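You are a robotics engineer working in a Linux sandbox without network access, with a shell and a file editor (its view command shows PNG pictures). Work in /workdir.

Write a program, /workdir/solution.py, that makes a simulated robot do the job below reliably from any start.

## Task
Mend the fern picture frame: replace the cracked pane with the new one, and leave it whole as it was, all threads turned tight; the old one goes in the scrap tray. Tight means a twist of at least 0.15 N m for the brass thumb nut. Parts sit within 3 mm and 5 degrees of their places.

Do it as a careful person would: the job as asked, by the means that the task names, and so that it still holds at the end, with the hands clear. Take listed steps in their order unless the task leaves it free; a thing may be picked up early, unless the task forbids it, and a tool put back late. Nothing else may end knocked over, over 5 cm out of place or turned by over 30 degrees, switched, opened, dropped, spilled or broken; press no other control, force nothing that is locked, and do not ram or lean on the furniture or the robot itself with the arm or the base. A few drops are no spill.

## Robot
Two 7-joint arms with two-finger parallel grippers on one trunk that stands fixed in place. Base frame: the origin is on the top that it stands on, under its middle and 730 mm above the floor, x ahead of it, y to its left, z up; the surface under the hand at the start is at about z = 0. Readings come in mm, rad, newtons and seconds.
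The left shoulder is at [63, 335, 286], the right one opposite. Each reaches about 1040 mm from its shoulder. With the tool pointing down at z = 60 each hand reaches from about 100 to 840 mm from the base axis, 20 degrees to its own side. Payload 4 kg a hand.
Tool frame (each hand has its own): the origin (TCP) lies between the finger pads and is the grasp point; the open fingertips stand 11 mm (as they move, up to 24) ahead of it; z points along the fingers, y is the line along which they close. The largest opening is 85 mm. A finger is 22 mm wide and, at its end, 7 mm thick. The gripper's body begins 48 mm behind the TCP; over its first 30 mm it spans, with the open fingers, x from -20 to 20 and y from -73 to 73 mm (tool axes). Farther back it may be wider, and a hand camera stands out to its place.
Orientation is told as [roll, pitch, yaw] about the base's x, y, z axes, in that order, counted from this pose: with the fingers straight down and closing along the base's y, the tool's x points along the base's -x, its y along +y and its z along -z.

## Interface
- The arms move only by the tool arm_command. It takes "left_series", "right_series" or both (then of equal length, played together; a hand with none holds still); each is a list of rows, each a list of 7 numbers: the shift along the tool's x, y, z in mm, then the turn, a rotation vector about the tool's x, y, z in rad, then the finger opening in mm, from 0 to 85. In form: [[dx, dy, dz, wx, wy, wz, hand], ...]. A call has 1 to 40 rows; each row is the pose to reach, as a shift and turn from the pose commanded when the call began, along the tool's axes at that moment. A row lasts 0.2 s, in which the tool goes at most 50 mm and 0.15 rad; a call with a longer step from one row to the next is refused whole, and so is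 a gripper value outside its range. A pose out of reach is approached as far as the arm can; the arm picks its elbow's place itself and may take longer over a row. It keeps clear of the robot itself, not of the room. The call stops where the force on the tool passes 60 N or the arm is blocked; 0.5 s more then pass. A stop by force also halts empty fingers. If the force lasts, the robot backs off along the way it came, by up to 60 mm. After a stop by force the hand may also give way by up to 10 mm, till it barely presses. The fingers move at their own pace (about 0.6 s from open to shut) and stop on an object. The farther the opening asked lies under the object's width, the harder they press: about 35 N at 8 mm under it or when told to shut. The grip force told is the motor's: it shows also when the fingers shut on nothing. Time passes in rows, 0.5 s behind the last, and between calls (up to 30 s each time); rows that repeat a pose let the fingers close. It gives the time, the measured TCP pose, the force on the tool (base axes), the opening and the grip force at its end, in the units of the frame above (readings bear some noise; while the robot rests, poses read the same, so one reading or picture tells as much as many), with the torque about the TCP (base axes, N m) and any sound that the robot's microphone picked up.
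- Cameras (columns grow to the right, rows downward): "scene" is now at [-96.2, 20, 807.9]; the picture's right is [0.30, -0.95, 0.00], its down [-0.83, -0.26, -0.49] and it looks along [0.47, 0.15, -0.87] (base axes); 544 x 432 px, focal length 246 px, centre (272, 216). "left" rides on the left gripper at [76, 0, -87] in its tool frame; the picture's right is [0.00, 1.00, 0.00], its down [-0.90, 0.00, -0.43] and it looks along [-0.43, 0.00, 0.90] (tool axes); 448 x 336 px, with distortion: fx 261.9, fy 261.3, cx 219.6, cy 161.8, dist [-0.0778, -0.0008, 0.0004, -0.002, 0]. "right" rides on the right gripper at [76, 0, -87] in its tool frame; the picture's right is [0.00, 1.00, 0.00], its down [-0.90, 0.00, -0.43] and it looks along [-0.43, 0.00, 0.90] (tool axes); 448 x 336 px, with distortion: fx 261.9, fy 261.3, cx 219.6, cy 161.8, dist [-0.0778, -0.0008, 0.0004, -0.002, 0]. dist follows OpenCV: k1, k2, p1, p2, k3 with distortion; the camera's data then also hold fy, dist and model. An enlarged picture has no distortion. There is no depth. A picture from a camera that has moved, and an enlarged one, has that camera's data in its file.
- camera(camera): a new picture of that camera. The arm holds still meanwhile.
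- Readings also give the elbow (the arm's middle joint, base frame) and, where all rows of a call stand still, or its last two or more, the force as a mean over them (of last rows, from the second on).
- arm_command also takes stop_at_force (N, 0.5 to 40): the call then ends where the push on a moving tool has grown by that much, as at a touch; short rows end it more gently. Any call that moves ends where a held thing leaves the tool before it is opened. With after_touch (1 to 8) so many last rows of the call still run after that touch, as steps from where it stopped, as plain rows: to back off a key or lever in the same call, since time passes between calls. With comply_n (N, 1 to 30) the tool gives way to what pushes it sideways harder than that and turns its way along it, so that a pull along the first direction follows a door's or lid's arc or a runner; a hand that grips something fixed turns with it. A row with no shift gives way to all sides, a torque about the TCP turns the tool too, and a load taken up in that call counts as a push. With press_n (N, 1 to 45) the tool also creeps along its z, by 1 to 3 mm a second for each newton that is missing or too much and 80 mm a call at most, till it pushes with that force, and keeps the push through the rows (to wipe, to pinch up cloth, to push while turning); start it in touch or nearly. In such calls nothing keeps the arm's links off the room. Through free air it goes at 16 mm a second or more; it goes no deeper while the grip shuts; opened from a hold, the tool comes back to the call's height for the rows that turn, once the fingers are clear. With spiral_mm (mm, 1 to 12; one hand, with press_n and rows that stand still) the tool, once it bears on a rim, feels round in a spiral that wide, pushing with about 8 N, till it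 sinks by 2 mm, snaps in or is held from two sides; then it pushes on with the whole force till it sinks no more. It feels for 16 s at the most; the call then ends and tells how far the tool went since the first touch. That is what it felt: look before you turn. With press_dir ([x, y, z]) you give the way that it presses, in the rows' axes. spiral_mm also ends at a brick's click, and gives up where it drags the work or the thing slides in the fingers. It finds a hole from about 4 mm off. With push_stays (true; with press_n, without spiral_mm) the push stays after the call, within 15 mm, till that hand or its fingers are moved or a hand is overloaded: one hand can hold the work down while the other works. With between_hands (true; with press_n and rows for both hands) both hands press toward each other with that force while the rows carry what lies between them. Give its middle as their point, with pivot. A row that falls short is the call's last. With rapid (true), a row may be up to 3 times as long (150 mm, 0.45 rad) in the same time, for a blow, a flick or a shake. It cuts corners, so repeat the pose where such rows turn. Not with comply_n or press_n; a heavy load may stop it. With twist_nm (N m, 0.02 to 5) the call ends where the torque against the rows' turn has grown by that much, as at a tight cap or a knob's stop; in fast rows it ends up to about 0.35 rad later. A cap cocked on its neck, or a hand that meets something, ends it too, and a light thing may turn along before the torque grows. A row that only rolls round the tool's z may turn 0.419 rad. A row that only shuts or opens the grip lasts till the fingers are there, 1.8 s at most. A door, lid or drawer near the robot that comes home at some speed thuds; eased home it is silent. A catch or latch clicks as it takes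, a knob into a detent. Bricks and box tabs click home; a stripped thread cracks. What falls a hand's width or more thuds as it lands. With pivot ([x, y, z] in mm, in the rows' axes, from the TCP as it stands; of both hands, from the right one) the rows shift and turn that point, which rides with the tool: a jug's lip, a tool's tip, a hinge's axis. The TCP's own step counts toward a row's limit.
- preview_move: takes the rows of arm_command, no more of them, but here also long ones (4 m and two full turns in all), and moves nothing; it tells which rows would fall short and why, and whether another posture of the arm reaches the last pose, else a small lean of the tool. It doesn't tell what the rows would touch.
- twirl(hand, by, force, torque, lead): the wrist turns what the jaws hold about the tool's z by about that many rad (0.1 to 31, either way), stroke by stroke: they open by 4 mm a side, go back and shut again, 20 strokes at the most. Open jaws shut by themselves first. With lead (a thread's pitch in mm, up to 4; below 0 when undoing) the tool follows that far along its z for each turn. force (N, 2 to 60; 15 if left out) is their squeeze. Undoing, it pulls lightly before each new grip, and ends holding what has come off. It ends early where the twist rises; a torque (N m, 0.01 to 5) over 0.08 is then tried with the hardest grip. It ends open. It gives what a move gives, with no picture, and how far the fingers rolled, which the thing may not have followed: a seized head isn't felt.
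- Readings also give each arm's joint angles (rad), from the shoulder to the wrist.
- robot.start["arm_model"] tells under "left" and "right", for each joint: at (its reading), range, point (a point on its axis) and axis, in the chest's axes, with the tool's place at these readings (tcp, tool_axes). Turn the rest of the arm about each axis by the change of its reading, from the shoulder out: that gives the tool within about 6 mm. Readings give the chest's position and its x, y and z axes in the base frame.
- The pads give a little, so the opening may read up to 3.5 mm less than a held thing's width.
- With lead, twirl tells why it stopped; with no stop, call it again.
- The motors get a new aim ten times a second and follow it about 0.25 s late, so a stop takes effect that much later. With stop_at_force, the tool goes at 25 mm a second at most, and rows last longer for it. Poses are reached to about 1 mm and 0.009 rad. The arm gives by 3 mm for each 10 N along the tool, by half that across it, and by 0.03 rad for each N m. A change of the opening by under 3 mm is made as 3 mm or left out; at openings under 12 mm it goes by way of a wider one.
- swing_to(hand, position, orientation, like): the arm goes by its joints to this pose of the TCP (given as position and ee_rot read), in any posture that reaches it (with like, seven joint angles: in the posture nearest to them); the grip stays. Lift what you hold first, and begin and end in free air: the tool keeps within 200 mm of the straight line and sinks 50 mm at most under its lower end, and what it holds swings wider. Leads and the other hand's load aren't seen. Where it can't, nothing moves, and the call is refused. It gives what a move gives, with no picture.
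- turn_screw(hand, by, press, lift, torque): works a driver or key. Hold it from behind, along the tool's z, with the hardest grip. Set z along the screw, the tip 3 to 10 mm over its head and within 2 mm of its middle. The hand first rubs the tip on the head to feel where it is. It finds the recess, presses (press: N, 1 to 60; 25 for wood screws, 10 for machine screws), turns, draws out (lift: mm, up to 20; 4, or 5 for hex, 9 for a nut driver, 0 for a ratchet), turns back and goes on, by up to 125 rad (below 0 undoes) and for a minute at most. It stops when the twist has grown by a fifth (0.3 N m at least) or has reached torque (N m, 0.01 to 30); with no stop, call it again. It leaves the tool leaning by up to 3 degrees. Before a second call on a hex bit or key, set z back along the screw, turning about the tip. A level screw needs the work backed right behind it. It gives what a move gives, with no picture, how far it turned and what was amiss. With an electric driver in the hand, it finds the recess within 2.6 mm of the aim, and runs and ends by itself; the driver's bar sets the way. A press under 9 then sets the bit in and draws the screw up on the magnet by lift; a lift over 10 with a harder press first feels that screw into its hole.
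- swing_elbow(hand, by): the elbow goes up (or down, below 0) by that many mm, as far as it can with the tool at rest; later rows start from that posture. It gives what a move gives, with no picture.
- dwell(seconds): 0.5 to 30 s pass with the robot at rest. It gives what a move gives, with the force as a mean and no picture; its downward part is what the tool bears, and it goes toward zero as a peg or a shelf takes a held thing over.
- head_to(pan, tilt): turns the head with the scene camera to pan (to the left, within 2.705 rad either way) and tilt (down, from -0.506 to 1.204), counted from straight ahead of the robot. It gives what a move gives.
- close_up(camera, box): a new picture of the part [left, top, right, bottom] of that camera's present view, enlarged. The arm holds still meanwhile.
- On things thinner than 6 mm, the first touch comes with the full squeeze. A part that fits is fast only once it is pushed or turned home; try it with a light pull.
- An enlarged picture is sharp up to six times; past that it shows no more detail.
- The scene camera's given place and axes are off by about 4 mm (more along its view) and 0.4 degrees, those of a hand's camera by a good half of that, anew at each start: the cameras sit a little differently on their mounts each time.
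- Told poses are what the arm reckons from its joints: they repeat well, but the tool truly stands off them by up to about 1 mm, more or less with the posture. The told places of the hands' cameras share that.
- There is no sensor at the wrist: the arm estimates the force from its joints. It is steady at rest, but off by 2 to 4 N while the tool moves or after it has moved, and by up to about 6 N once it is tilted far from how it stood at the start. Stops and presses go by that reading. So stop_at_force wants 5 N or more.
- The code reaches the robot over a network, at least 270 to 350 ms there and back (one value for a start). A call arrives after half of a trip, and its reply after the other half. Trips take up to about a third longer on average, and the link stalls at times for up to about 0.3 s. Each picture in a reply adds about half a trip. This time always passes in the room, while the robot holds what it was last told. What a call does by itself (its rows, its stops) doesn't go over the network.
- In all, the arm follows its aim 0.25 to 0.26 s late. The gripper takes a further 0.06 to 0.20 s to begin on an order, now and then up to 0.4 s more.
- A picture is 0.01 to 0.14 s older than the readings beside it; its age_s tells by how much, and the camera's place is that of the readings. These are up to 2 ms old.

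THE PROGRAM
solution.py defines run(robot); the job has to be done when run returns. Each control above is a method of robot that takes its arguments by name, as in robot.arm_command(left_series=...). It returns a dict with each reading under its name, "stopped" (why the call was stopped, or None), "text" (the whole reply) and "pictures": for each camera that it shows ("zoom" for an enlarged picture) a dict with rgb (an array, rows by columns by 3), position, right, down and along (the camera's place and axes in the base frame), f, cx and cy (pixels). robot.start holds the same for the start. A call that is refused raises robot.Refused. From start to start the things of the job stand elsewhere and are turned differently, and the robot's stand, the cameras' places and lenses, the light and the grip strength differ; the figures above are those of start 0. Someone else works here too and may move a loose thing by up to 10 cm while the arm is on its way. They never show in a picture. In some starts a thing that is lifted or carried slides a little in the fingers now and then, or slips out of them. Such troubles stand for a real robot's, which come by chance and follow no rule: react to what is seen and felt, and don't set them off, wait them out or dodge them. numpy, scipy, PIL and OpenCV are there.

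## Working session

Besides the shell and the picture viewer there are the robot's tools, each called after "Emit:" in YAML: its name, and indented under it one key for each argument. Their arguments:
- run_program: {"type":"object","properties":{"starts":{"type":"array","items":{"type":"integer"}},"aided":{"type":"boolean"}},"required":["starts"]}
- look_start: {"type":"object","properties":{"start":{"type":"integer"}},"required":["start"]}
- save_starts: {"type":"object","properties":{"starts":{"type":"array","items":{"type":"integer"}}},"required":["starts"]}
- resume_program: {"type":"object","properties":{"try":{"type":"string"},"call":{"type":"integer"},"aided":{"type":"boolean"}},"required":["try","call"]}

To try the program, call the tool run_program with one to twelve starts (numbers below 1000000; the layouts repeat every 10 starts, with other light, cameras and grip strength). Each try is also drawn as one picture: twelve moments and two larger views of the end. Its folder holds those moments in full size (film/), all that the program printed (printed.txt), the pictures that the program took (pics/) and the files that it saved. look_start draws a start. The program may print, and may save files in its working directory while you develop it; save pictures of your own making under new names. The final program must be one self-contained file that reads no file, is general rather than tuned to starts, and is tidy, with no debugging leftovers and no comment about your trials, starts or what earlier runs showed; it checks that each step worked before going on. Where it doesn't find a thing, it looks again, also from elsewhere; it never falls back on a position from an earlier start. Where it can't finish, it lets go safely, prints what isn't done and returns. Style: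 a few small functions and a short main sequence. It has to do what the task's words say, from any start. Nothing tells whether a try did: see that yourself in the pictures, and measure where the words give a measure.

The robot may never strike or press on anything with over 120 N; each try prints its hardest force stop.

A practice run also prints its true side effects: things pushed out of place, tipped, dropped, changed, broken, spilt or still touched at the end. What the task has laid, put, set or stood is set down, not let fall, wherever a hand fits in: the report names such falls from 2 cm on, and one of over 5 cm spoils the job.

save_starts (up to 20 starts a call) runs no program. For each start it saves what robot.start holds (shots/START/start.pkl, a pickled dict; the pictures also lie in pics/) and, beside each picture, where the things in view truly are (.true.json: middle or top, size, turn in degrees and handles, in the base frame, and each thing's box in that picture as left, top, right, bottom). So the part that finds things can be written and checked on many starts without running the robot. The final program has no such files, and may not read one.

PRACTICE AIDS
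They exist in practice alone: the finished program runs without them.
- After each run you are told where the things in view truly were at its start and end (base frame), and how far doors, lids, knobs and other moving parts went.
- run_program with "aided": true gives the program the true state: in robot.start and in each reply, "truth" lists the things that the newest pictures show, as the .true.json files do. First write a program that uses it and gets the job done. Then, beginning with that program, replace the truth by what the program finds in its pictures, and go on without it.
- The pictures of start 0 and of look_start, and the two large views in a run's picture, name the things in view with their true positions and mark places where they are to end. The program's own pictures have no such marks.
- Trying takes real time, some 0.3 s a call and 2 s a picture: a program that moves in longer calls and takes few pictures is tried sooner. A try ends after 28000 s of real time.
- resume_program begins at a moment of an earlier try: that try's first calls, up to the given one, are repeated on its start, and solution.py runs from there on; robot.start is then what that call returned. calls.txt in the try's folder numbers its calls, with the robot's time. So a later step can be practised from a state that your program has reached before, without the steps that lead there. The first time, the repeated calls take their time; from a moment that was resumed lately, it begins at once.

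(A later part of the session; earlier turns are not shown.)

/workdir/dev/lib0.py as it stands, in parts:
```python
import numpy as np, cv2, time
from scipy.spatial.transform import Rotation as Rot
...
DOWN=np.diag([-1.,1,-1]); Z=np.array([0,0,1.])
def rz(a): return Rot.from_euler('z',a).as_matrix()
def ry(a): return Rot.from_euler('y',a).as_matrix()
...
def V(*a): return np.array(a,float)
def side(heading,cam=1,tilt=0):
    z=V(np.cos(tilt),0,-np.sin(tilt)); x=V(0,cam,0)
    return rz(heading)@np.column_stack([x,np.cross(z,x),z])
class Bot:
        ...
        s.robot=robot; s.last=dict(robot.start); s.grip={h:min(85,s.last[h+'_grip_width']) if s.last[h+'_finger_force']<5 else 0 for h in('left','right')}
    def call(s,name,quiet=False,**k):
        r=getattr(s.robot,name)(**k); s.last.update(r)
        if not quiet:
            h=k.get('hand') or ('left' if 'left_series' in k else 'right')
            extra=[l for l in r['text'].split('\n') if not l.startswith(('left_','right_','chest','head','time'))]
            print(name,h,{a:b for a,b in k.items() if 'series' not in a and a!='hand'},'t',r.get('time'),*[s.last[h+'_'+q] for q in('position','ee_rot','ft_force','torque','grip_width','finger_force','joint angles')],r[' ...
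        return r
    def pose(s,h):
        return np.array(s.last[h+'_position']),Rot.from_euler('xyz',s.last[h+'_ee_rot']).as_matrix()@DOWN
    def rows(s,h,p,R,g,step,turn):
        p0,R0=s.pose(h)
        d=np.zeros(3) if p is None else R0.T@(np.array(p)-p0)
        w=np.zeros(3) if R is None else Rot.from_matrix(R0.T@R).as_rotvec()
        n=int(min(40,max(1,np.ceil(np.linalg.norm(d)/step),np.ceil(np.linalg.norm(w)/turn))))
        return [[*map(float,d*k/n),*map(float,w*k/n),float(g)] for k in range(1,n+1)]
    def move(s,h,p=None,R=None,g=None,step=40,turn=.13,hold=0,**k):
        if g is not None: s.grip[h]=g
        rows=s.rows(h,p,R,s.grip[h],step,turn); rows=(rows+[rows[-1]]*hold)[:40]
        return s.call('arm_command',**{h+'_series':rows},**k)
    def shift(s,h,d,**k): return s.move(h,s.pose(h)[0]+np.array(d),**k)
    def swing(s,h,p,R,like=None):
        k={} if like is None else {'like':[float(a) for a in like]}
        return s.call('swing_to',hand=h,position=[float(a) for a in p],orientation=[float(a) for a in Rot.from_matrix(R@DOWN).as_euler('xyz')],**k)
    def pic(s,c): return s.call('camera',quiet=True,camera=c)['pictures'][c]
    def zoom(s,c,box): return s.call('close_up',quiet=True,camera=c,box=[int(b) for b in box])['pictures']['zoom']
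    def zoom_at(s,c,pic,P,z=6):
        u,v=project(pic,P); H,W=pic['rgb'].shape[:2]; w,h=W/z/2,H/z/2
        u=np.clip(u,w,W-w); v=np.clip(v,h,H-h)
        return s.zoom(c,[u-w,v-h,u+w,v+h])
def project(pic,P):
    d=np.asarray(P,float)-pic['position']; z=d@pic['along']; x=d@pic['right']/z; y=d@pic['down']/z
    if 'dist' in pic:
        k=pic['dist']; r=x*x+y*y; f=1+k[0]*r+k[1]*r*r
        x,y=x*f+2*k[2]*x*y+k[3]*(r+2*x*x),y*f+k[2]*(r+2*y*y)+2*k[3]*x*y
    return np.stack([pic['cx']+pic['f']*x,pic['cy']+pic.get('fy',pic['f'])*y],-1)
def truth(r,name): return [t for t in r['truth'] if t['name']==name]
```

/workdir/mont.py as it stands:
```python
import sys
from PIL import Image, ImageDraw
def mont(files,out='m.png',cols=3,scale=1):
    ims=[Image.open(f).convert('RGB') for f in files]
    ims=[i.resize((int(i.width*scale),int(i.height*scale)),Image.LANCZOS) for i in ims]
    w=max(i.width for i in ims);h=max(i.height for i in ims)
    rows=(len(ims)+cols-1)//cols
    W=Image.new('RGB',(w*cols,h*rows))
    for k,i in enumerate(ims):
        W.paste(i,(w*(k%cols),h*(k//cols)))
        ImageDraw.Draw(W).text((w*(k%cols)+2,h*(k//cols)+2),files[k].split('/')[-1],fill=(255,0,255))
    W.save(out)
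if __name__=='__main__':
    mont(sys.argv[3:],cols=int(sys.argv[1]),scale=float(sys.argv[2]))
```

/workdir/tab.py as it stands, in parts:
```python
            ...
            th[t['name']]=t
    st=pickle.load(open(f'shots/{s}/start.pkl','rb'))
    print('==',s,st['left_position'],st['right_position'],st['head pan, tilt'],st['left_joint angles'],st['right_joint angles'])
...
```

```bash
cd /workdir; sed -n '2,$p' runs/003_start0/printed.txt | cut -c1-330 | head -60; ls runs/003_start0/pics/*.png | xargs -n1 basename | tr '\n' ' '; python3 mont.py 3 1 $(ls runs/003_start0/pics/*zoom*.png | head -6)
```

```text
['Refused', 'start']
arm_command left {} t 1.7 [379.6, 330.1, 199.7] [0.002, 0.0, 0.0] [0.3, -0.1, 0.8] [0.13, 0.19, 0.05] 20.4 0.1 [0.801, 0.223, 0.962, 2.082, -0.225, 0.942, -2.859] None ["left joints allow a turn about the tool's z of: [6.283, -1.047]"]
time: 1.7
left_position: [379.6, 330.1, 199.7]
left_ee_rot: [0.002, 0.0, 0.0]
left_ft_force: [0.3, -0.1, 0.8]
left_torque: [0.13, 0.19, 0.05]
left_grip_width: 20.4
left_finger_force: 0.1
left_joint angles: [0.801, 0.223, 0.962, 2.082, -0.225, 0.942, -2.859]
left_elbow: [134.0, 265.1, 694.7]
right_position: [374.4, -39.4, 349.2]
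right_ee_rot: [0.002, 0.0, 0.0]
right_ft_force: [0.0, 0.5, 0.1]
right_torque: [-0.09, 0.01, 0.02]
right_grip_width: 85.2
right_finger_force: 0.1
right_joint angles: [0.735, 0.278, -0.01, 1.395, 0.002, 1.468, 2.395]
right_elbow: [148.9, -256.8, 691.0]
left joints allow a turn about the tool's z of: [6.283, -1.047]
chest position: [-0.2, 0.0, 285.7]
chest axes: [[1.0, 0.0, 0.0], [0.0, 1.0, 0.0], [0.0, 0.0, 1.0]]
head pan, tilt: [0.304, 1.052] ['stopped', 'text', 'time', 'left_position', 'left_ee_rot', 'left_ft_force', 'left_torque', 'left_grip_width', 'left_finger_force', 'left_joint angles', 'left_elbow', 'right_position', 'right_ee_rot', 'right_ft_force', 'right_torque', 'right_grip_width', 'right_finger_force', 'right_joint angles', 
arm_command left {} t 4.4 [380.5, 329.9, 199.8] [0.004, 0.002, 1.072] [-0.1, -1.0, 0.6] [0.25, -0.09, -0.07] 20.4 0.0 [1.025, 0.935, 1.915, 2.08, -0.857, 1.52, -3.063] None ['left hand out of reach, approached as far as the arm can: row 10 (row 10: the arm would meet the other arm; short by 0.0 mm and 0.14 rad)', "left joints al
arm_command right {} t 8.2 [380.0, -99.5, 250.2] [-0.002, -0.004, 1.574] [-0.1, -0.2, 0.7] [0.02, -0.14, -0.04] 85.2 0.2 [-0.187, 1.031, -1.84, 1.721, 0.993, 1.717, 3.061] None ["right joints allow a turn about the tool's z of: [6.283, -0.175]"]
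arm_command right {} t 9.9 [378.8, -81.3, 277.8] [-0.005, -0.374, 1.574] [-0.3, -0.3, -0.6] [0.23, -0.22, 0.0] 85.2 0.0 [-0.387, 1.157, -2.08, 1.847, 1.04, 1.525, 3.056] stopped in row 5 (right hand): the arm was blocked (forearm on something outside); the commanded pose is now the measured one ["right joints allow a turn about 
arm_command left {} t 10.9 [380.4, 329.9, 199.8] [0.004, 0.002, 1.072] [0.1, -0.8, 0.7] [0.21, -0.08, -0.08] 20.4 0.1 [1.025, 0.934, 1.915, 2.08, -0.857, 1.518, -3.061] None ["left joints allow a turn about the tool's z of: [6.283, -0.349]", 'the right forearm leant on something, up to 14 N', 'stops so far: 1']
arm_command left {} t 12.9 [380.4, 329.9, 199.8] [0.004, 0.002, 1.072] [0.1, -0.9, 0.7] [0.22, -0.09, -0.08] 0.0 26.4 [1.025, 0.934, 1.915, 2.08, -0.857, 1.518, -3.061] None ["left joints allow a turn about the tool's z of: [6.283, -0.349]", 'the right forearm leant on something, up to 14 N', 'stops so far: 1']
arm_command left {} t 15.2 [380.4, 329.9, 199.7] [0.004, 0.002, 1.072] [0.0, -0.7, 0.9] [0.19, -0.09, -0.09] 45.6 0.0 [1.023, 0.934, 1.913, 2.08, -0.857, 1.518, -3.061] None ["left joints allow a turn about the tool's z of: [6.283, -0.349]", 'the right forearm leant on something, up to 13 N', 'stops so far: 1']
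arm_command left {} t 17.4 [380.4, 329.9, 199.6] [0.004, 0.002, 1.072] [-0.2, -1.1, 0.8] [0.25, -0.11, -0.08] 85.2 0.0 [1.023, 0.934, 1.913, 2.08, -0.857, 1.518, -3.061] None ["left joints allow a turn about the tool's z of: [6.283, -0.349]", 'the right forearm leant on something, up to 13 N', 'stops so far: 1']
arm_command left {} t 20.8 [379.9, 329.7, 200.5] [0.002, -0.002, -0.003] [0.6, -0.5, 0.5] [0.16, 0.13, -0.09] 20.0 0.1 [1.094, 0.712, 1.745, 2.086, -0.731, 1.29, -2.19] None ["left joints allow a turn about the tool's z of: [6.109, -1.396]", 'the right forearm leant on something, up to 14 N', 'stops so far: 1']
arm_command right {} t 23.5 [381.1, -101.0, 300.2] [0.002, -0.002, 1.568] [-0.2, 0.3, 0.9] [0.02, -0.06, 0.0] 85.2 0.0 [-0.155, 1.019, -1.948, 1.604, 0.976, 1.869, 3.061] None ["right joints allow a turn about the tool's z of: [6.283, 0.0]", 'the right forearm leant on something, up to 12 N', 'stops so far: 1']
arm_command left {} t 25.6 [399.8, 500.9, 349.9] [0.0, 0.0, -0.002] [-0.3, 0.7, 0.3] [0.06, -0.1, -0.15] 20.0 0.1 [0.565, 0.504, 1.642, 1.569, -0.504, 1.607, -2.073] None ["left joints allow a turn about the tool's z of: [5.585, -1.396]", 'stops so far: 1']
arm_command right {} t 27.9 [389.7, 148.0, 198.3] [0.002, 0.002, 1.204] [0.4, -1.0, 0.3] [0.09, -0.08, -0.12] 50.4 0.1 [0.483, 1.155, -1.51, 1.108, 1.169, 1.703, 2.742] None ["right joints allow a turn about the tool's z of: [6.283, -0.349]", 'stops so far: 1']
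arm_command right {} t 29.7 [391.5, 148.3, 116.2] [0.002, 0.002, 1.204] [0.1, -0.3, -0.2] [0.04, -0.2, -0.08] 50.4 0.0 [0.456, 1.272, -1.475, 1.225, 1.257, 1.585, 2.679] None ["right joints allow a turn about the tool's z of: [6.283, -0.349]", 'stops so far: 1']
arm_command right {'stop_at_force': 6} t 33.6 [390.8, 148.4, 92.2] [0.003, 0.0, 1.204] [-1.0, -0.7, 1.4] [-0.03, -0.23, -0.01] 50.4 0.5 [0.45, 1.3, -1.447, 1.25, 1.272, 1.541, 2.667] stopped in row 15 (right hand): the force on the tool changed by as much as was asked; the commanded pose now lies on the row's line, as far along 
arm_command right {} t 34.5 [390.9, 148.0, 96.8] [0.002, 0.0, 1.206] [0.9, -0.3, 0.5] [0.05, -0.14, -0.08] 50.4 0.1 [0.45, 1.292, -1.449, 1.248, 1.267, 1.548, 2.669] None ["right joints allow a turn about the tool's z of: [6.283, -0.349]", 'stops so far: 1']
arm_command right {} t 35.9 [391.1, 148.1, 96.9] [0.002, 0.0, 1.204] [0.9, -0.4, 0.5] [0.1, -0.13, -0.1] 28.1 34.8 [0.45, 1.292, -1.449, 1.248, 1.267, 1.548, 2.669] None ["right joints allow a turn about the tool's z of: [6.283, -0.349]", 'stops so far: 1']
dwell right {'seconds': 1} t 37.7 [391.1, 148.1, 96.9] [0.002, 0.0, 1.206] [1.7, -0.5, 1.6] [0.01, 0.09, 0.14] 28.1 35.1 [0.45, 1.292, -1.449, 1.248, 1.267, 1.548, 2.669] None ['stops so far: 1']
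arm_command right {'stop_at_force': 30} t 40.5 [392.3, 173.7, 97.0] [0.0, 0.009, 1.218] [0.5, -11.7, 3.4] [-0.1, -0.02, 0.49] 28.4 34.9 [0.524, 1.3, -1.426, 1.131, 1.262, 1.567, 2.726] None ["right joints allow a turn about the tool's z of: [6.283, -0.349]", 'stops so far: 1']
arm_command right {'stop_at_force': 30} t 43.1 [390.1, 179.2, 117.2] [-0.005, 0.002, 1.207] [-2.1, -0.4, -10.6] [0.06, -0.16, 0.1] 28.8 34.2 [0.541, 1.269, -1.428, 1.103, 1.243, 1.587, 2.723] None ["right joints allow a turn about the tool's z of: [6.283, -0.349]", 'stops so far: 1']
dwell right {'seconds': 1} t 45.0 [390.4, 178.6, 117.8] [-0.003, 0.002, 1.204] [-1.7, 1.4, -10.5] [0.02, -0.35, 0.01] 28.8 34.9 [0.536, 1.283, -1.459, 1.107, 1.267, 1.604, 2.714] None ['stops so far: 1']
[{'name': 'fern picture', 'centre': [334.0, 200.0, 55.0], 'size': [196.0, 146.0, 91.0], 'yaw': -111.0, 'tilt': 9, 'foot_top_z': [-1.0, 111.0]}, {'name': 'new pane', 'centre': [239.0, 457.0, 66.0], 'size': [210.0, 160.0, 4.0], 'yaw': -104.0, 'tilt': 0, 'foot_top_z': [64.0, 68.0]}, {'name': 'oak rim', 'centre': [330.0, 202.0, 86.0
000_left.png 000_right.png 000_scene.png 007_right.png 008_zoom.png 010_right.png 011_zoom.png 014_right.png 015_zoom.png 017_right.png 018_zoom.png 021_right.png 022_zoom.png 023_zoom.png 028_right.png 037_right.png 040_scene.png 041_zoom.png 
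```

View /workdir/m.png

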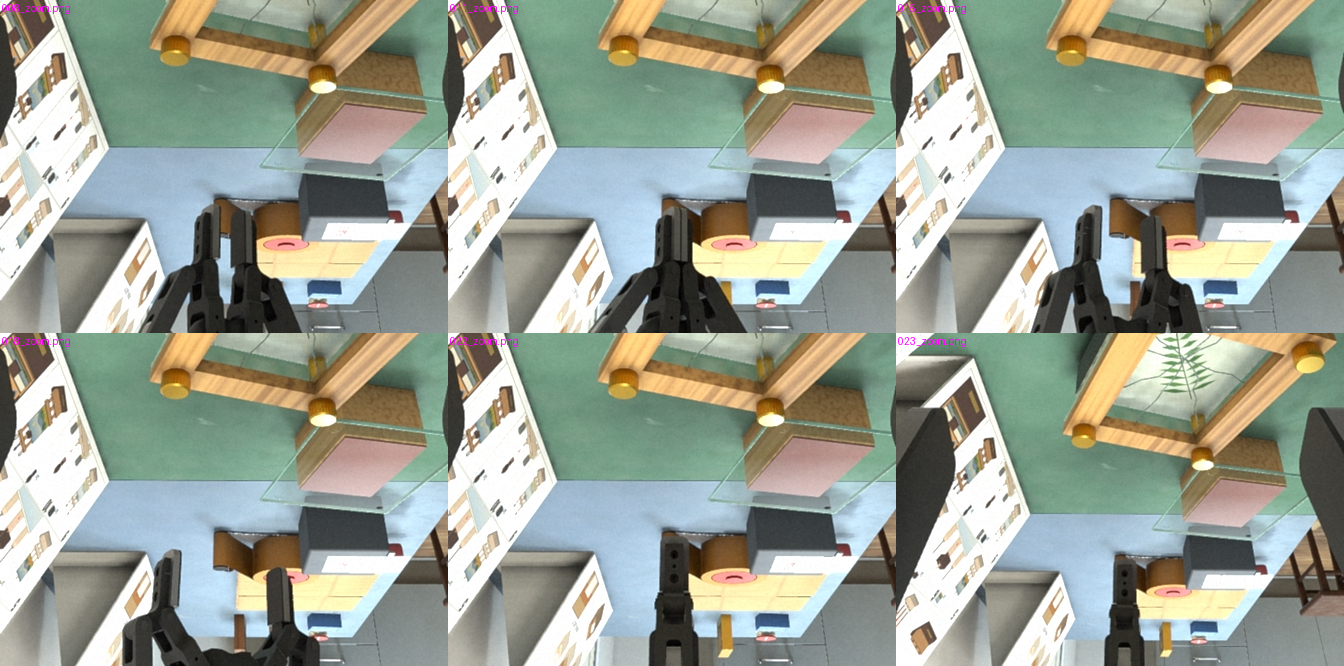

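View /workdir/runs/003_start0/film.png

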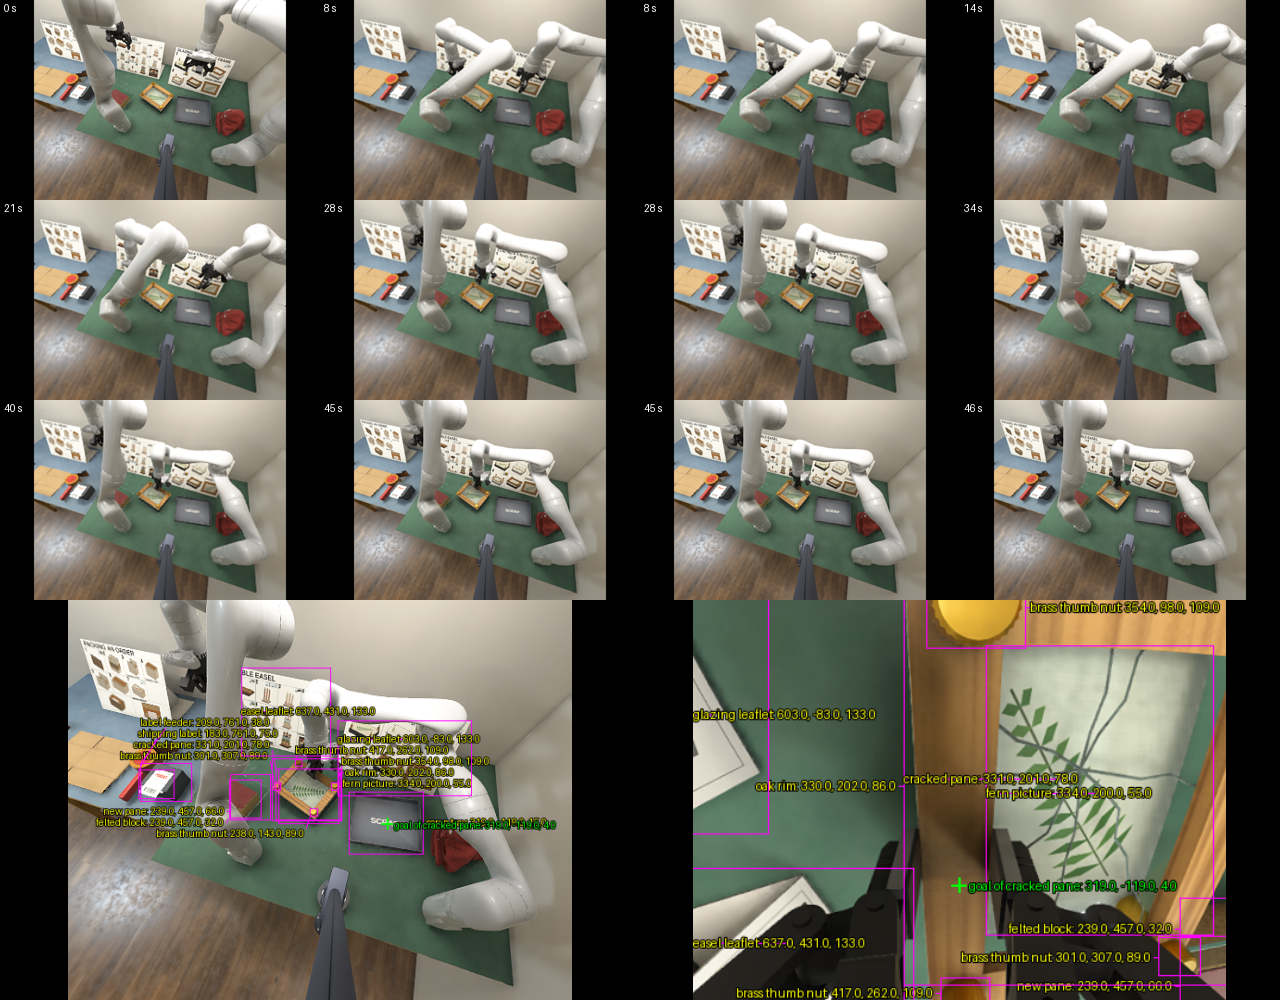

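```bash
cd /workdir; cat > dev/room.py <<'E'
import pickle,sys
exec(open('dev/lib0.py').read())
def ray(pic,uv):
    uv=np.asarray(uv,float)
    return pic['along']+(uv[0]-pic['cx'])/pic['f']*pic['right']+(uv[1]-pic['cy'])/pic['f']*pic['down']
def ortho(pic,z,x0,x1,y0,y1,res):
    X,Y=np.meshgrid(np.arange(x1,x0,-res),np.arange(y1,y0,-res),indexing='ij')
    P=np.stack([X,Y,X*0+z],-1)
    uv=project(pic,P).astype(np.float32)
    im=cv2.remap(pic['rgb'],uv[...,0]-.5,uv[...,1]-.5,cv2.INTER_CUBIC)
    return im
out=[]
for s in (4,9):
    pic=pickle.load(open(f'shots/{s}/start.pkl','rb'))['pictures']['scene']
    print(project(pic,[[60,330,157],[60,330,0],[0,0,0]]))
    im=ortho(pic,0,-300,900,-1000,1400,1.6)
    for x in range(-200,900,100):
        r=int((900-x)/1.6); cv2.line(im,(0,r),(2000,r),(255,255,0) if x else (255,0,0),1); cv2.putText(im,str(x),(0,r),0,.4,(255,0,255))
    for y in range(-900,1400,100):
        c=int((1400-y)/1.6); cv2.line(im,(c,0),(c,2000),(255,255,0) if y else (255,0,0),1); cv2.putText(im,str(y),(c,10),0,.4,(255,0,255))
    for P in ([60,330,157],[60,-330,157]):
        d=V(*P)-pic['position']; q=pic['position']-d*pic['position'][2]/d[2]
        cv2.circle(im,(int((1400-q[1])/1.6),int((900-q[0])/1.6)),4,(0,0,255),-1)
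    out.append(im)
cv2.imwrite('m.png',np.vstack(out)[...,::-1])
E
python3 dev/room.py
```

```text
[[194.3  241.01]
 [207.17 258.77]
 [292.59 317.28]]
[[153.01 267.28]
 [174.78 275.76]
 [267.41 283.17]]
```

View /workdir/m.png

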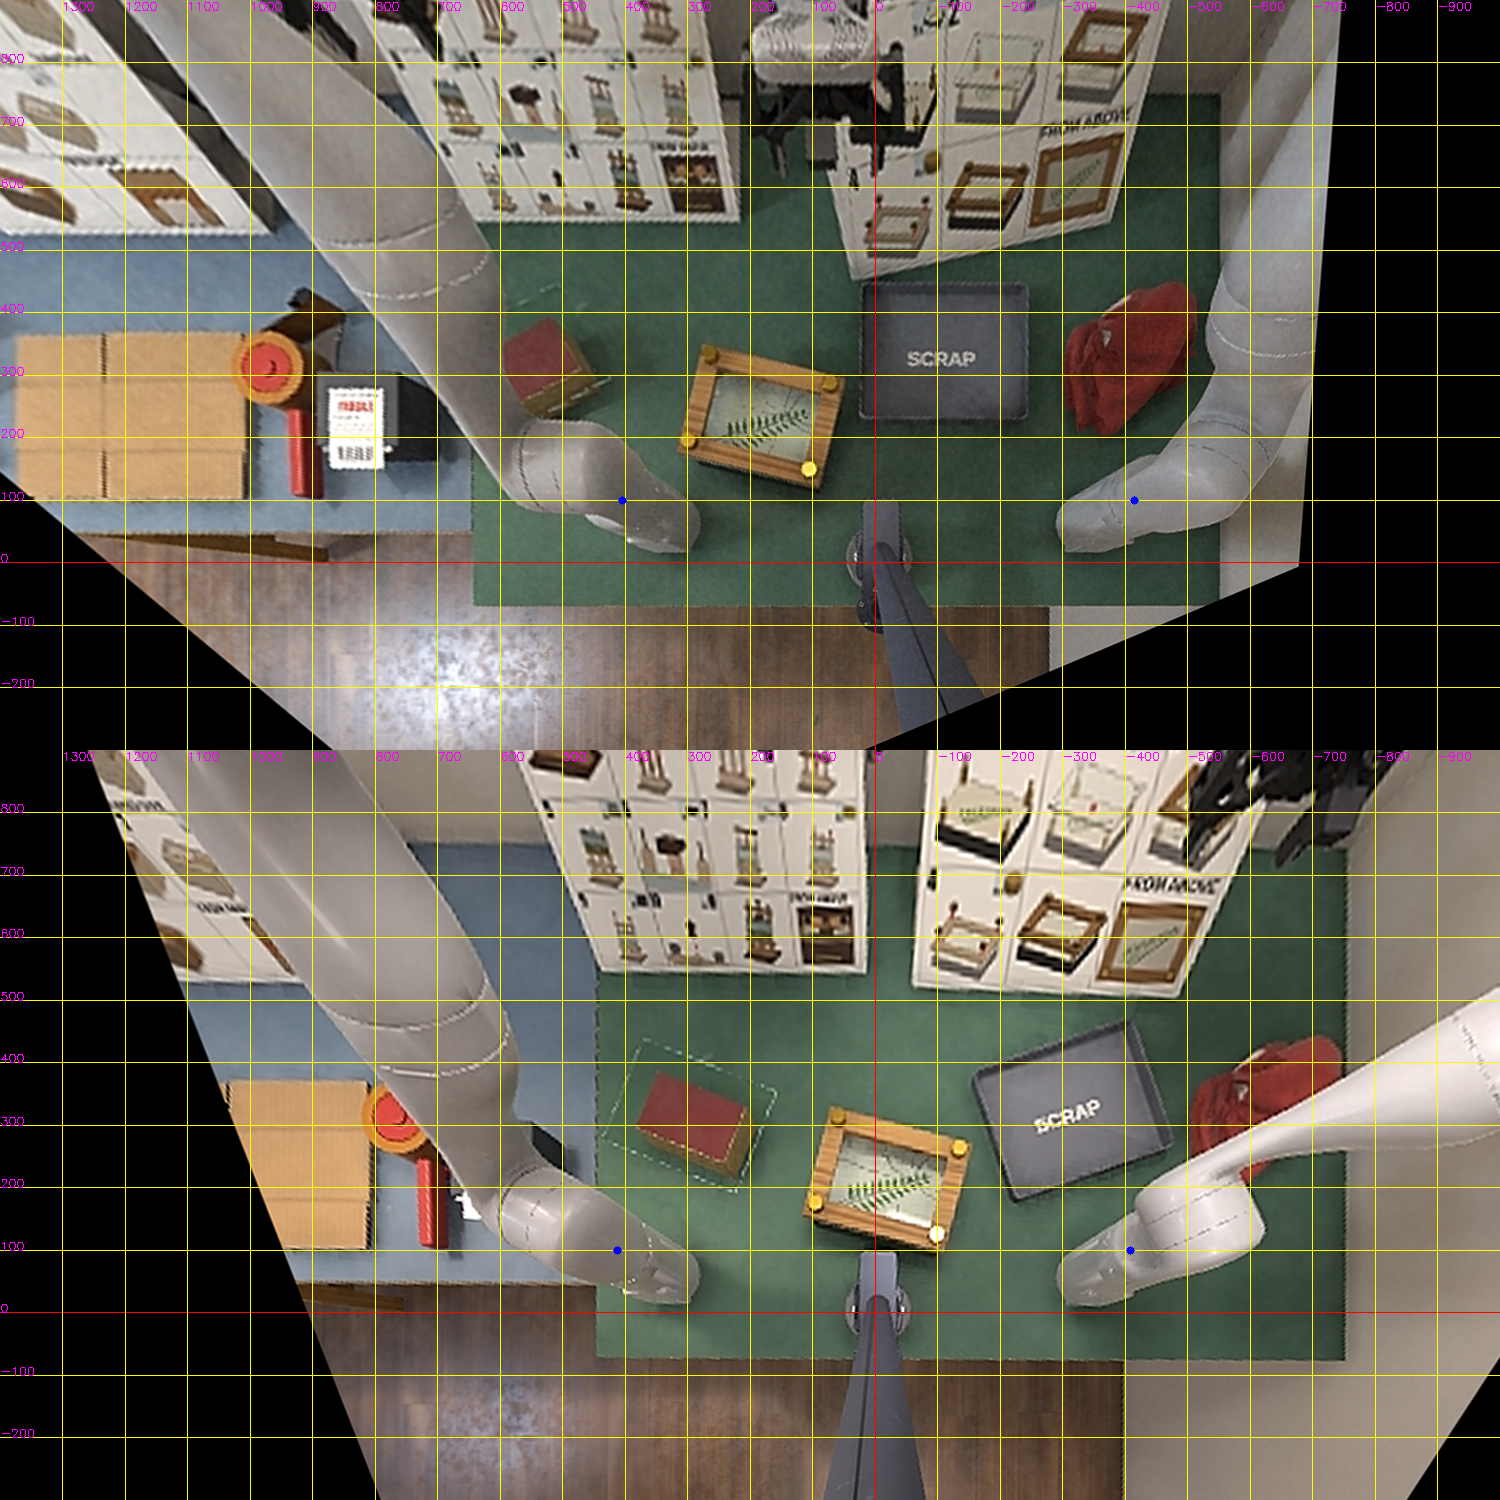

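```bash
cd /workdir; cat >> dev/lib0.py <<'E'
SIDE={'left':1,'right':-1}
def posture(h,p,R,flip=False):
    s=SIDE[h]; w=p-310*R[:,2]-V(60,330*s,286)
    az=np.arctan2(w[1],w[0]); d=np.linalg.norm(w)
    el=np.arccos(np.clip((d*d-421**2-314**2)/(2*421*314),-1,1))
    sh=np.arctan2(np.hypot(w[0],w[1]),w[2])-np.arctan2(314*np.sin(el),421+314*np.cos(el))
    a,b,c=Rot.from_matrix((rz(az)@ry(sh+el)).T@R@rz(np.pi)).as_euler('ZYZ')
    if flip: a,b,c=a-np.pi*np.sign(a),-b,c-np.pi*np.sign(c)
    return V(-s*az,sh,0,el,s*a,b,s*c)
def sw(b,h,p,R,flip=False): return b.swing(h,p,R,posture(h,p,R,flip))
def settle(b,h,p,R):
    for k in range(3):
        if np.linalg.norm(b.pose(h)[0]-p)<.4: break
        b.move(h,p,R,hold=1)
E
cat > dev/e2.py <<'E'
def run(robot):
    b=Bot(robot)
    T=robot.start['truth']
    f=[t for t in T if t['name']=='fern picture'][0]
    c=V(*f['centre'][:2],0); A=rz(np.radians(f['yaw']+90))
    # side views of the right hand by the left camera
    sw(b,'left',V(380,330,380),rz(np.pi)@DOWN)
    Rs=side(np.pi/2,1)
    sw(b,'right',V(400,200,180),Rs@rz(np.pi/2))
    sw(b,'left',V(470,60,520),rz(np.pi)@ry(-.25)@DOWN)
    for g in (4,20,40):
        b.move('right',g=g); p=b.pic('left'); b.zoom_at('left',p,V(400,20,180),1.5); b.zoom_at('left',p,V(400,130,180),3)
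    sw(b,'right',V(400,200,180),Rs)
    p=b.pic('left'); b.zoom_at('left',p,V(400,20,180),1.5); b.zoom_at('left',p,V(400,130,180),3)
    sw(b,'left',V(380,330,380),rz(np.pi)@DOWN)
    sw(b,'right',V(400,-250,330),rz(np.pi)@DOWN)
    n=c+A@V(-63,-88,0)
    R=rz(np.pi-.8)@DOWN
    sw(b,'left',n+V(0,0,170),R)
    p=b.pic('left'); b.zoom_at('left',p,n+V(0,0,98),4)
    b.move('left',n+V(0,0,135),R,g=40)
    settle(b,'left',n+V(0,0,108),R)
    b.move('left',g=15)
    b.pic('left')
    r=b.call('twirl',hand='left',by=-6.0,lead=-1.0,force=30)
    b.pic('left'); print(truth(b.last,'brass thumb nut'))
    r=b.call('twirl',hand='left',by=-31.0,lead=-1.0)
    b.pic('left'); print(truth(b.last,'brass thumb nut'))
E
cat dev/lib0.py dev/e2.py > solution.py
```

```text
(no output)
```

Emit:
run_program:
  starts: [0]
  aided: true

```text
start 0: the program crashed; ended at 16 s after 3 calls; force stops 0; side effects: none; picture: runs/004_start0/film.png
truly, at the start (base frame, mm): fern picture middle [329.0, 172.0, 46.0], turned -111.0 degrees; new pane middle [239.0, 457.0, 66.0], turned -104.0 degrees; oak rim middle [329.0, 172.0, 77.0], turned -111.0 degrees; brass thumb nut middle [301.0, 276.0, 90.0], turned -111.0 degrees; brass thumb nut middle [239.0, 112.0, 90.0], turned -111.0 degrees; brass thumb nut middle [419.0, 232.0, 90.0], turned -111.0 degrees; brass thumb nut middle [357.0, 67.0, 90.0], turned -111.0 degrees; cracked pane middle [329.0, 172.0, 69.0], turned -111.0 degrees; scrap top [319.0, -119.0, 4.0], turned -82.0 degrees; easel leaflet middle [637.0, 431.0, 133.0], turned -90.0 degrees; glazing leaflet middle [603.0, -83.0, 133.0], turned -93.0 degrees; scrap tray middle [319.0, -119.0, 15.0], turned -82.0 degrees; felted block middle [239.0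, 457.0, 32.0], turned -104.0 degrees
truly, at the end (base frame, mm): fern picture middle [329.0, 172.0, 46.0], turned -111.0 degrees; new pane middle [239.0, 457.0, 66.0], turned -104.0 degrees; oak rim middle [329.0, 172.0, 77.0], turned -111.0 degrees; brass thumb nut middle [301.0, 276.0, 90.0], turned -111.0 degrees; brass thumb nut middle [239.0, 112.0, 90.0], turned -111.0 degrees; brass thumb nut middle [419.0, 232.0, 90.0], turned -111.0 degrees; brass thumb nut middle [357.0, 67.0, 90.0], turned -111.0 degrees; cracked pane middle [329.0, 172.0, 69.0], turned -111.0 degrees; scrap top [319.0, -119.0, 4.0], turned -82.0 degrees; felted block middle [239.0, 457.0, 32.0], turned -104.0 degrees; easel leaflet middle [637.0, 431.0, 133.0], turned -90.0 degrees; glazing leaflet middle [603.0, -83.0, 133.0], turned -93.0 degrees; scrap tray middle [319.0, -119.0, 15.0], turned -82.0 degrees
swing_to left {'position': [380.0, 330.0, 380.0], 'orientation': [0.0, 0.0, 3.141592653589793], 'like': [-0.0, 0.015339905875492943, 0.0, 1.6094650547165599, 0.0, 1.5167876929977406, 0.0]} t 8.3 [380.1, 330.5, 380.2] [0.0, 0.0, -3.14] [0.9, 0.3, 0.3] [-0.09, 0.11, -0.1] 85.2 0.2 [0.201, 0.009, 0.209, 1.616, -0.003, 1.517, 0.009] None []
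solution.py:73: UserWarning: Gimbal lock detected. Setting third angle to zero since it is not possible to uniquely determine all angles.
  sw(b,'right',V(400,200,180),Rs@rz(np.pi/2))
swing_to right {'position': [400.0, 200.0, 180.0], 'orientation': [1.5707963267948968, 1.5707963267948966, 0.0], 'like': [0.5743048301747018, 1.060223038630946, 0.0, 1.961138818661368, -2.141801561872606, 1.5055918458412036, 3.0405069696652522]} t 15.4 [400.1, 199.5, 179.5] [-2.967, 1.571, 1.745] [-0.7, 1.5, 0.0] [-0.05, 0.02, 0.0] 85.2 0.1 [0.569, 1.061, -0.005, 1.96, -2.138, 1.504, 3.042] None []
Traceback (most recent call last):
  File "solution.py", line 74, in run
    sw(b,'left',V(470,60,520),rz(np.pi)@ry(-.25)@DOWN)
    ~~^^^^^^^^^^^^^^^^^^^^^^^^^^^^^^^^^^^^^^^^^^^^^^^^
  File "solution.py", line 60, in sw
    def sw(b,h,p,R,flip=False): return b.swing(h,p,R,posture(h,p,R,flip))
                                       ~~~~~~~^^^^^^^^^^^^^^^^^^^^^^^^^^^
  File "solution.py", line 37, in swing
    return s.call('swing_to',hand=h,position=[float(a) for a in p],orientation=[float(a) for a in Rot.from_matrix(R@DOWN).as_euler('xyz')],**k)
           ~~~~~~^^^^^^^^^^^^^^^^^^^^^^^^^^^^^^^^^^^^^^^^^^^^^^^^^^^^^^^^^^^^^^^^^^^^^^^^^^^^^^^^^^^^^^^^^^^^^^^^^^^^^^^^^^^^^^^^^^^^^^^^^^^^^^
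  File "solution.py", line 16, in call
    r=getattr(s.robot,name)(**k); s.last.update(r)
Refused: it found no way there; nothing moved
```

```bash
cd /workdir; sed -i "s/sw(b,'left',V(470,60,520),rz(np.pi)@ry(-.25)@DOWN)/sw(b,'left',V(400,170,430),rz(-np.pi\/2)@DOWN)/" dev/e2.py; sed -i "s/if 'series' not in a and a!='hand'}/if 'series' not in a and a not in('hand','position','orientation','like')}/; s/^import numpy as np, cv2, time/import numpy as np, cv2, time, warnings\nwarnings.simplefilter('ignore')/; s/('left_','right_','chest','head','time')/('left_','right_','chest','head','time','left joints allow','right joints allow')/" dev/lib0.py; cat dev/lib0.py dev/e2.py > solution.py
```

```text
(no output)
```

Emit:
run_program:
  starts: [0]
  aided: true

```text
start 0: the program ran to its end; ended at 169 s after 34 calls; force stops 0; side effects: none; picture: runs/005_start0/film.png
truly, at the start (base frame, mm): fern picture middle [329.0, 172.0, 46.0], turned -111.0 degrees; new pane middle [239.0, 457.0, 66.0], turned -104.0 degrees; oak rim middle [329.0, 172.0, 77.0], turned -111.0 degrees; brass thumb nut middle [301.0, 276.0, 90.0], turned -111.0 degrees; brass thumb nut middle [239.0, 112.0, 90.0], turned -111.0 degrees; brass thumb nut middle [419.0, 232.0, 90.0], turned -111.0 degrees; brass thumb nut middle [357.0, 67.0, 90.0], turned -111.0 degrees; cracked pane middle [329.0, 172.0, 69.0], turned -111.0 degrees; scrap top [319.0, -119.0, 4.0], turned -82.0 degrees; easel leaflet middle [637.0, 431.0, 133.0], turned -90.0 degrees; glazing leaflet middle [603.0, -83.0, 133.0], turned -93.0 degrees; scrap tray middle [319.0, -119.0, 15.0], turned -82.0 degrees; felted block middle [239.0, 457.0, 32.0], turned -104.0 degrees
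truly, at the end (base frame, mm): fern picture middle [329.0, 172.0, 46.0], turned -111.0 degrees; oak rim middle [329.0, 172.0, 77.0], turned -111.0 degrees; brass thumb nut middle [302.0, 277.0, 90.0], turned -111.0 degrees; brass thumb nut middle [239.0, 113.0, 94.0], turned -71.0 degrees; brass thumb nut middle [356.0, 67.0, 90.0], turned -111.0 degrees; cracked pane middle [329.0, 172.0, 69.0], turned -111.0 degrees; scrap top [319.0, -119.0, 4.0], turned -82.0 degrees; scrap tray middle [319.0, -119.0, 15.0], turned -82.0 degrees; red team shirt middle [316.0, -389.0, 35.0], its own corners (two of the hem, then the upper outer ends) [[236.0, -383.0, 2.0], [315.0, -363.0, 1.0], [334.0, -487.0, 1.0], [256.0, -316.0, 3.0]], the middle of its top edge [408.0, -441.0, 2.0], 18% lying open; glazing leaflet middle [603.0, -83.0, 133.0], turned -93.0 degrees
t {} t 65.0 [238.6, 113.4, 135.4] [0.004, -0.002, 2.342] [0.2, -0.4, 1.2] [0.19, -0.05, -0.16] 40.4 0.0 [0.855, 0.222, -0.023, 2.276, 0.003, 0.644, -0.08] None []
arm_command left {} t 66.2 [239.2, 112.1, 108.3] [-0.005, 0.002, 2.342] [0.2, -0.7, 0.2] [0.19, 0.18, 0.01] 40.4 0.0 [0.867, 0.295, -0.019, 2.314, 0.021, 0.531, -0.106] None []
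arm_command left {} t 67.4 [238.3, 111.8, 107.4] [0.004, 0.0, 2.342] [0.0, 0.2, 0.3] [0.09, 0.06, -0.03] 40.4 0.0 [0.857, 0.298, -0.026, 2.314, 0.009, 0.531, -0.091] None []
arm_command left {} t 68.6 [238.8, 113.0, 108.3] [0.004, -0.002, 2.342] [0.0, -0.1, 1.2] [0.06, 0.01, -0.07] 40.4 0.0 [0.852, 0.293, -0.026, 2.314, 0.009, 0.534, -0.086] None []
arm_command left {} t 70.3 [238.3, 112.7, 108.2] [-0.004, 0.002, 2.344] [-0.6, -0.9, 1.1] [0.05, 0.18, -0.14] 22.8 27.6 [0.866, 0.293, -0.021, 2.318, 0.019, 0.529, -0.105] None []
twirl left {'by': -6.0, 'lead': -1.0, 'force': 30} t 98.2 [239.5, 112.5, 109.1] [-0.005, 0.002, -1.082] [-0.2, -0.2, 0.2] [0.04, -0.1, -0.09] 34.0 0.1 [1.538, 0.368, 0.848, 2.332, -0.49, 0.623, -2.374] None ['fingers rolled: -6.004', 'strokes: 3']
[{'name': 'brass thumb nut', 'centre': [302.0, 276.0, 90.0], 'size': [23.0, 23.0, 15.0], 'yaw': -111.0, 'tilt': 0, 'foot_top_z': [83.0, 98.0]}, {'name': 'brass thumb nut', 'centre': [239.0, 112.0, 91.0], 'size': [23.0, 23.0, 15.0], 'yaw': -130.0, 'tilt': 0, 'foot_top_z': [84.0, 99.0]}, {'name': 'brass thumb nut', 'centre': [419.0, 232.0, 90.0], 'size': [23.0, 23.0, 15.0], 'yaw': -111.0, 'tilt': 0, 'foot_top_z': [83.0, 98.0]}, {'name': 'brass thumb nut', 'centre': [357.0, 67.0, 90.0], 'size': [23.0, 23.0, 15.0], 'yaw': -111.0, 'tilt': 0, 'foot_top_z': [83.0, 98.0]}]
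twirl left {'by': -31.0, 'lead': -1.0} t 168.2 [238.4, 113.0, 111.7] [-0.01, -0.002, -0.03] [1.1, 0.4, 0.7] [0.01, 0.21, -0.12] 33.2 0.0 [1.819, 0.539, 1.306, 2.349, -0.778, 0.796, -3.067] None ['fingers rolled: -13.614', 'strokes: 5']
[{'name': 'brass thumb nut', 'centre': [302.0, 277.0, 90.0], 'size': [23.0, 23.0, 15.0], 'yaw': -111.0, 'tilt': 0, 'foot_top_z': [83.0, 98.0]}, {'name': 'brass thumb nut', 'centre': [239.0, 113.0, 94.0], 'size': [23.0, 23.0, 15.0], 'yaw': -71.0, 'tilt': 0, 'foot_top_z': [86.0, 101.0]}, {'name': 'brass thumb nut', 'centre': [419.0, 232.0, 90.0], 'size': [23.0, 23.0, 15.0], 'yaw': -111.0, 'tilt': 0, 'foot_top_z': [83.0, 98.0]}, {'name': 'brass thumb nut', 'centre': [356.0, 67.0, 90.0], 'size': [23.0, 23.0, 15.0], 'yaw': -111.0, 'tilt': 0, 'foot_top_z': [83.0, 98.0]}]
```

```bash
cd /workdir; ls runs/005_start0/pics/*.png | xargs -n1 basename | tr '\n' ' '; cat > dev/tools.py <<'E'
import json,glob,pickle,sys
exec(open('/workdir/dev/lib0.py').read())
def load(f):
    d=json.load(open(f[:-4]+'.json')); d={k:(np.array(v) if isinstance(v,list) else v) for k,v in d.items()}
    d['rgb']=cv2.imread(f)[...,::-1].copy(); return d
def ortho(pic,z,x0,x1,y0,y1,res,grid=0):
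    X,Y=np.meshgrid(np.arange(x1,x0,-res),np.arange(y1,y0,-res),indexing='ij')
    uv=project(pic,np.stack([X,Y,X*0+z],-1)).astype(np.float32)
    im=cv2.remap(pic['rgb'],uv[...,0]-.5,uv[...,1]-.5,cv2.INTER_CUBIC)
    if grid:
        for x in range(int(np.ceil(x0/grid)*grid),int(x1),grid):
            r=int((x1-x)/res); im[r:r+1,::3]=(255,255,0); cv2.putText(im,str(x),(0,r),0,.4,(255,0,255))
        for y in range(int(np.ceil(y0/grid)*grid),int(y1),grid):
            c=int((y1-y)/res); im[::3,c:c+1]=(255,255,0); cv2.putText(im,str(y),(c,10),0,.4,(255,0,255))
    return im
def save(im,f='m.png'): cv2.imwrite('/workdir/'+f,np.ascontiguousarray(im[...,::-1]) if im.ndim==3 else im)
E
python3 - <<'E'
exec(open('dev/tools.py').read())
F=sorted(glob.glob('runs/005_start0/pics/*zoom.png'))
save(np.vstack([ortho(load(F[i]),180,290,500,-200,250,.45,20) for i in (0,2,6)]))
E
```

```text
000_left.png 000_right.png 000_scene.png 008_left.png 009_zoom.png 010_zoom.png 012_left.png 013_zoom.png 014_zoom.png 017_left.png 018_zoom.png 019_zoom.png 022_left.png 023_zoom.png 024_zoom.png 030_left.png 031_zoom.png 039_left.png 042_left.png 045_left.png 
```

View /workdir/m.png

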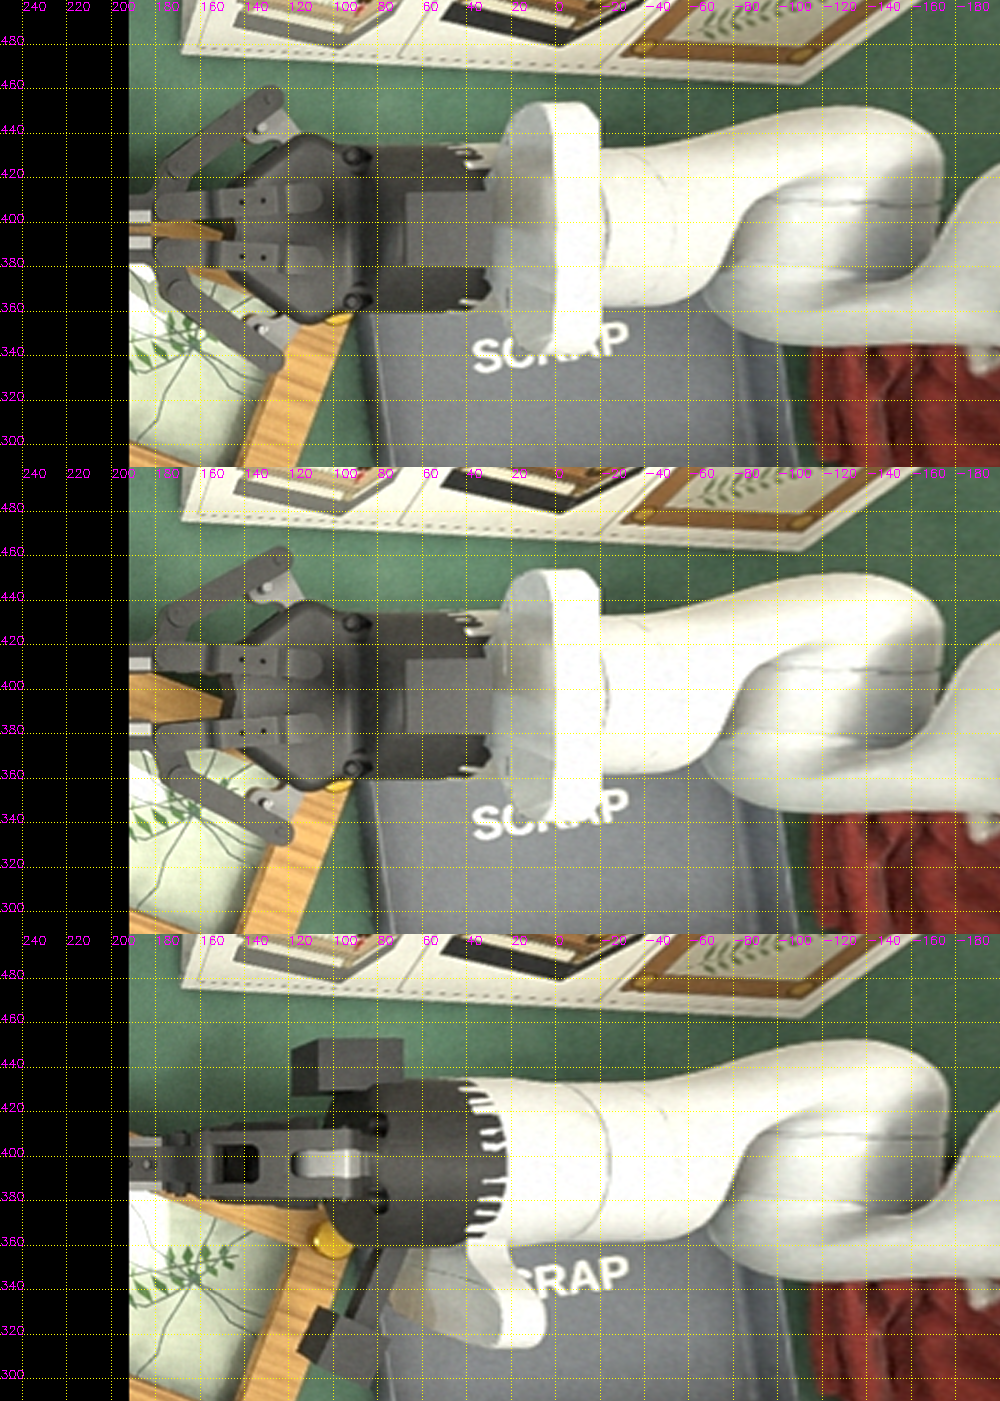

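```bash
cd /workdir; python3 - <<'E'
s=open('dev/lib0.py').read()
s=s.replace("""    def call(s,name,quiet=False,**k):
        r=getattr(s.robot,name)(**k); s.last.update(r)
""","""        s.aim={h:s.pose(h) for h in('left','right')}
    def call(s,name,quiet=False,**k):
        r=getattr(s.robot,name)(**k); s.last.update(r)
""")
s=s.replace("""        p0,R0=s.pose(h)
        d=np""","""        p0,R0=s.aim[h]
        d=np""")
s=s.replace("""        return s.call('arm_command',**{h+'_series':rows},**k)
    def shift(s,h,d,**k): return s.move(h,s.pose(h)[0]+np.array(d),**k)
    def swing(s,h,p,R,like=None):
""","""        return s.play(h,rows,**k)
    def play(s,h,rows,**k):
        rows=[[float(a) for a in r] for r in rows]
        r=s.call('arm_command',**{h+'_series':rows},**k); s.grip[h]=rows[-1][6]
        p0,R0=s.aim[h]
        s.aim[h]=s.pose(h) if r['stopped'] or 'press_n' in k or 'comply_n' in k else (p0+R0@rows[-1][:3],R0@Rot.from_rotvec(rows[-1][3:6]).as_matrix())
        return r
    def shift(s,h,d,**k): return s.move(h,s.aim[h][0]+np.array(d),**k)
    def swing(s,h,p,R,like=None):
        s.aim[h]=(np.array(p,float),R)
""")
open('dev/lib0.py','w').write(s)
E
cat > dev/e3.py <<'E'
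def run(robot):
    b=Bot(robot); h='left'
    T=robot.start['truth']
    f=[t for t in T if t['name']=='fern picture'][0]
    c=V(*f['centre'][:2],0); A=rz(np.radians(f['yaw']+90))
    sw(b,'right',V(400,-250,330),rz(np.pi)@DOWN)
    n=c+A@V(-63,-88,0)
    R=rz(np.pi-.88)@DOWN
    sw(b,h,n+V(0,0,200),R)
    b.move(h,n+V(0,0,140),R,g=40)
    def err(): print('   err',b.pose(h)[0]-b.aim[h][0])
    err()
    for k in range(3):
        b.move(h); err()
    b.call('dwell',seconds=2); err()
    for d in (.3,.3,.3,.3,-.3,-.3,-.3,-.3):
        b.shift(h,[0,d,0],quiet=True); err()
    b.move(h,n+V(0,0,108),R,step=8,hold=2); err()
    def nut(): print('   ',[(t['centre'],t['yaw'],t['tilt']) for t in truth(b.last,'brass thumb nut') if np.linalg.norm(V(*t['centre'][:2])-n[:2])<40])
    S=4.0
    b.play(h,[[0,0,0,0,0,S/2*k/5,32] for k in range(1,6)]); err()
    for s in range(16):
        b.play(h,[[0,0,0,0,0,0,14]]+[[0,0,-S/6.283*k/10,0,0,-S*k/10,14] for k in range(1,11)]); err(); nut()
        if s>=7:
            r=b.shift(h,[0,0,2.5],hold=2); nut()
            if r['left_ft_force'][2]>-3: break
            b.shift(h,[0,0,-2.5],quiet=True)
        b.play(h,[[0,0,0,0,0,0,32]]+[[0,0,0,0,0,S*k/10,32] for k in range(1,11)],quiet=s>1)
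    b.shift(h,[0,0,30],stop_at_force=8); nut()
    p=b.pic('scene'); b.zoom_at('scene',p,n+V(0,0,90))
    p=b.pic('right'); b.zoom_at('right',p,n+V(0,0,100))
E
cat dev/lib0.py dev/e3.py > solution.py
```

```text
(no output)
```

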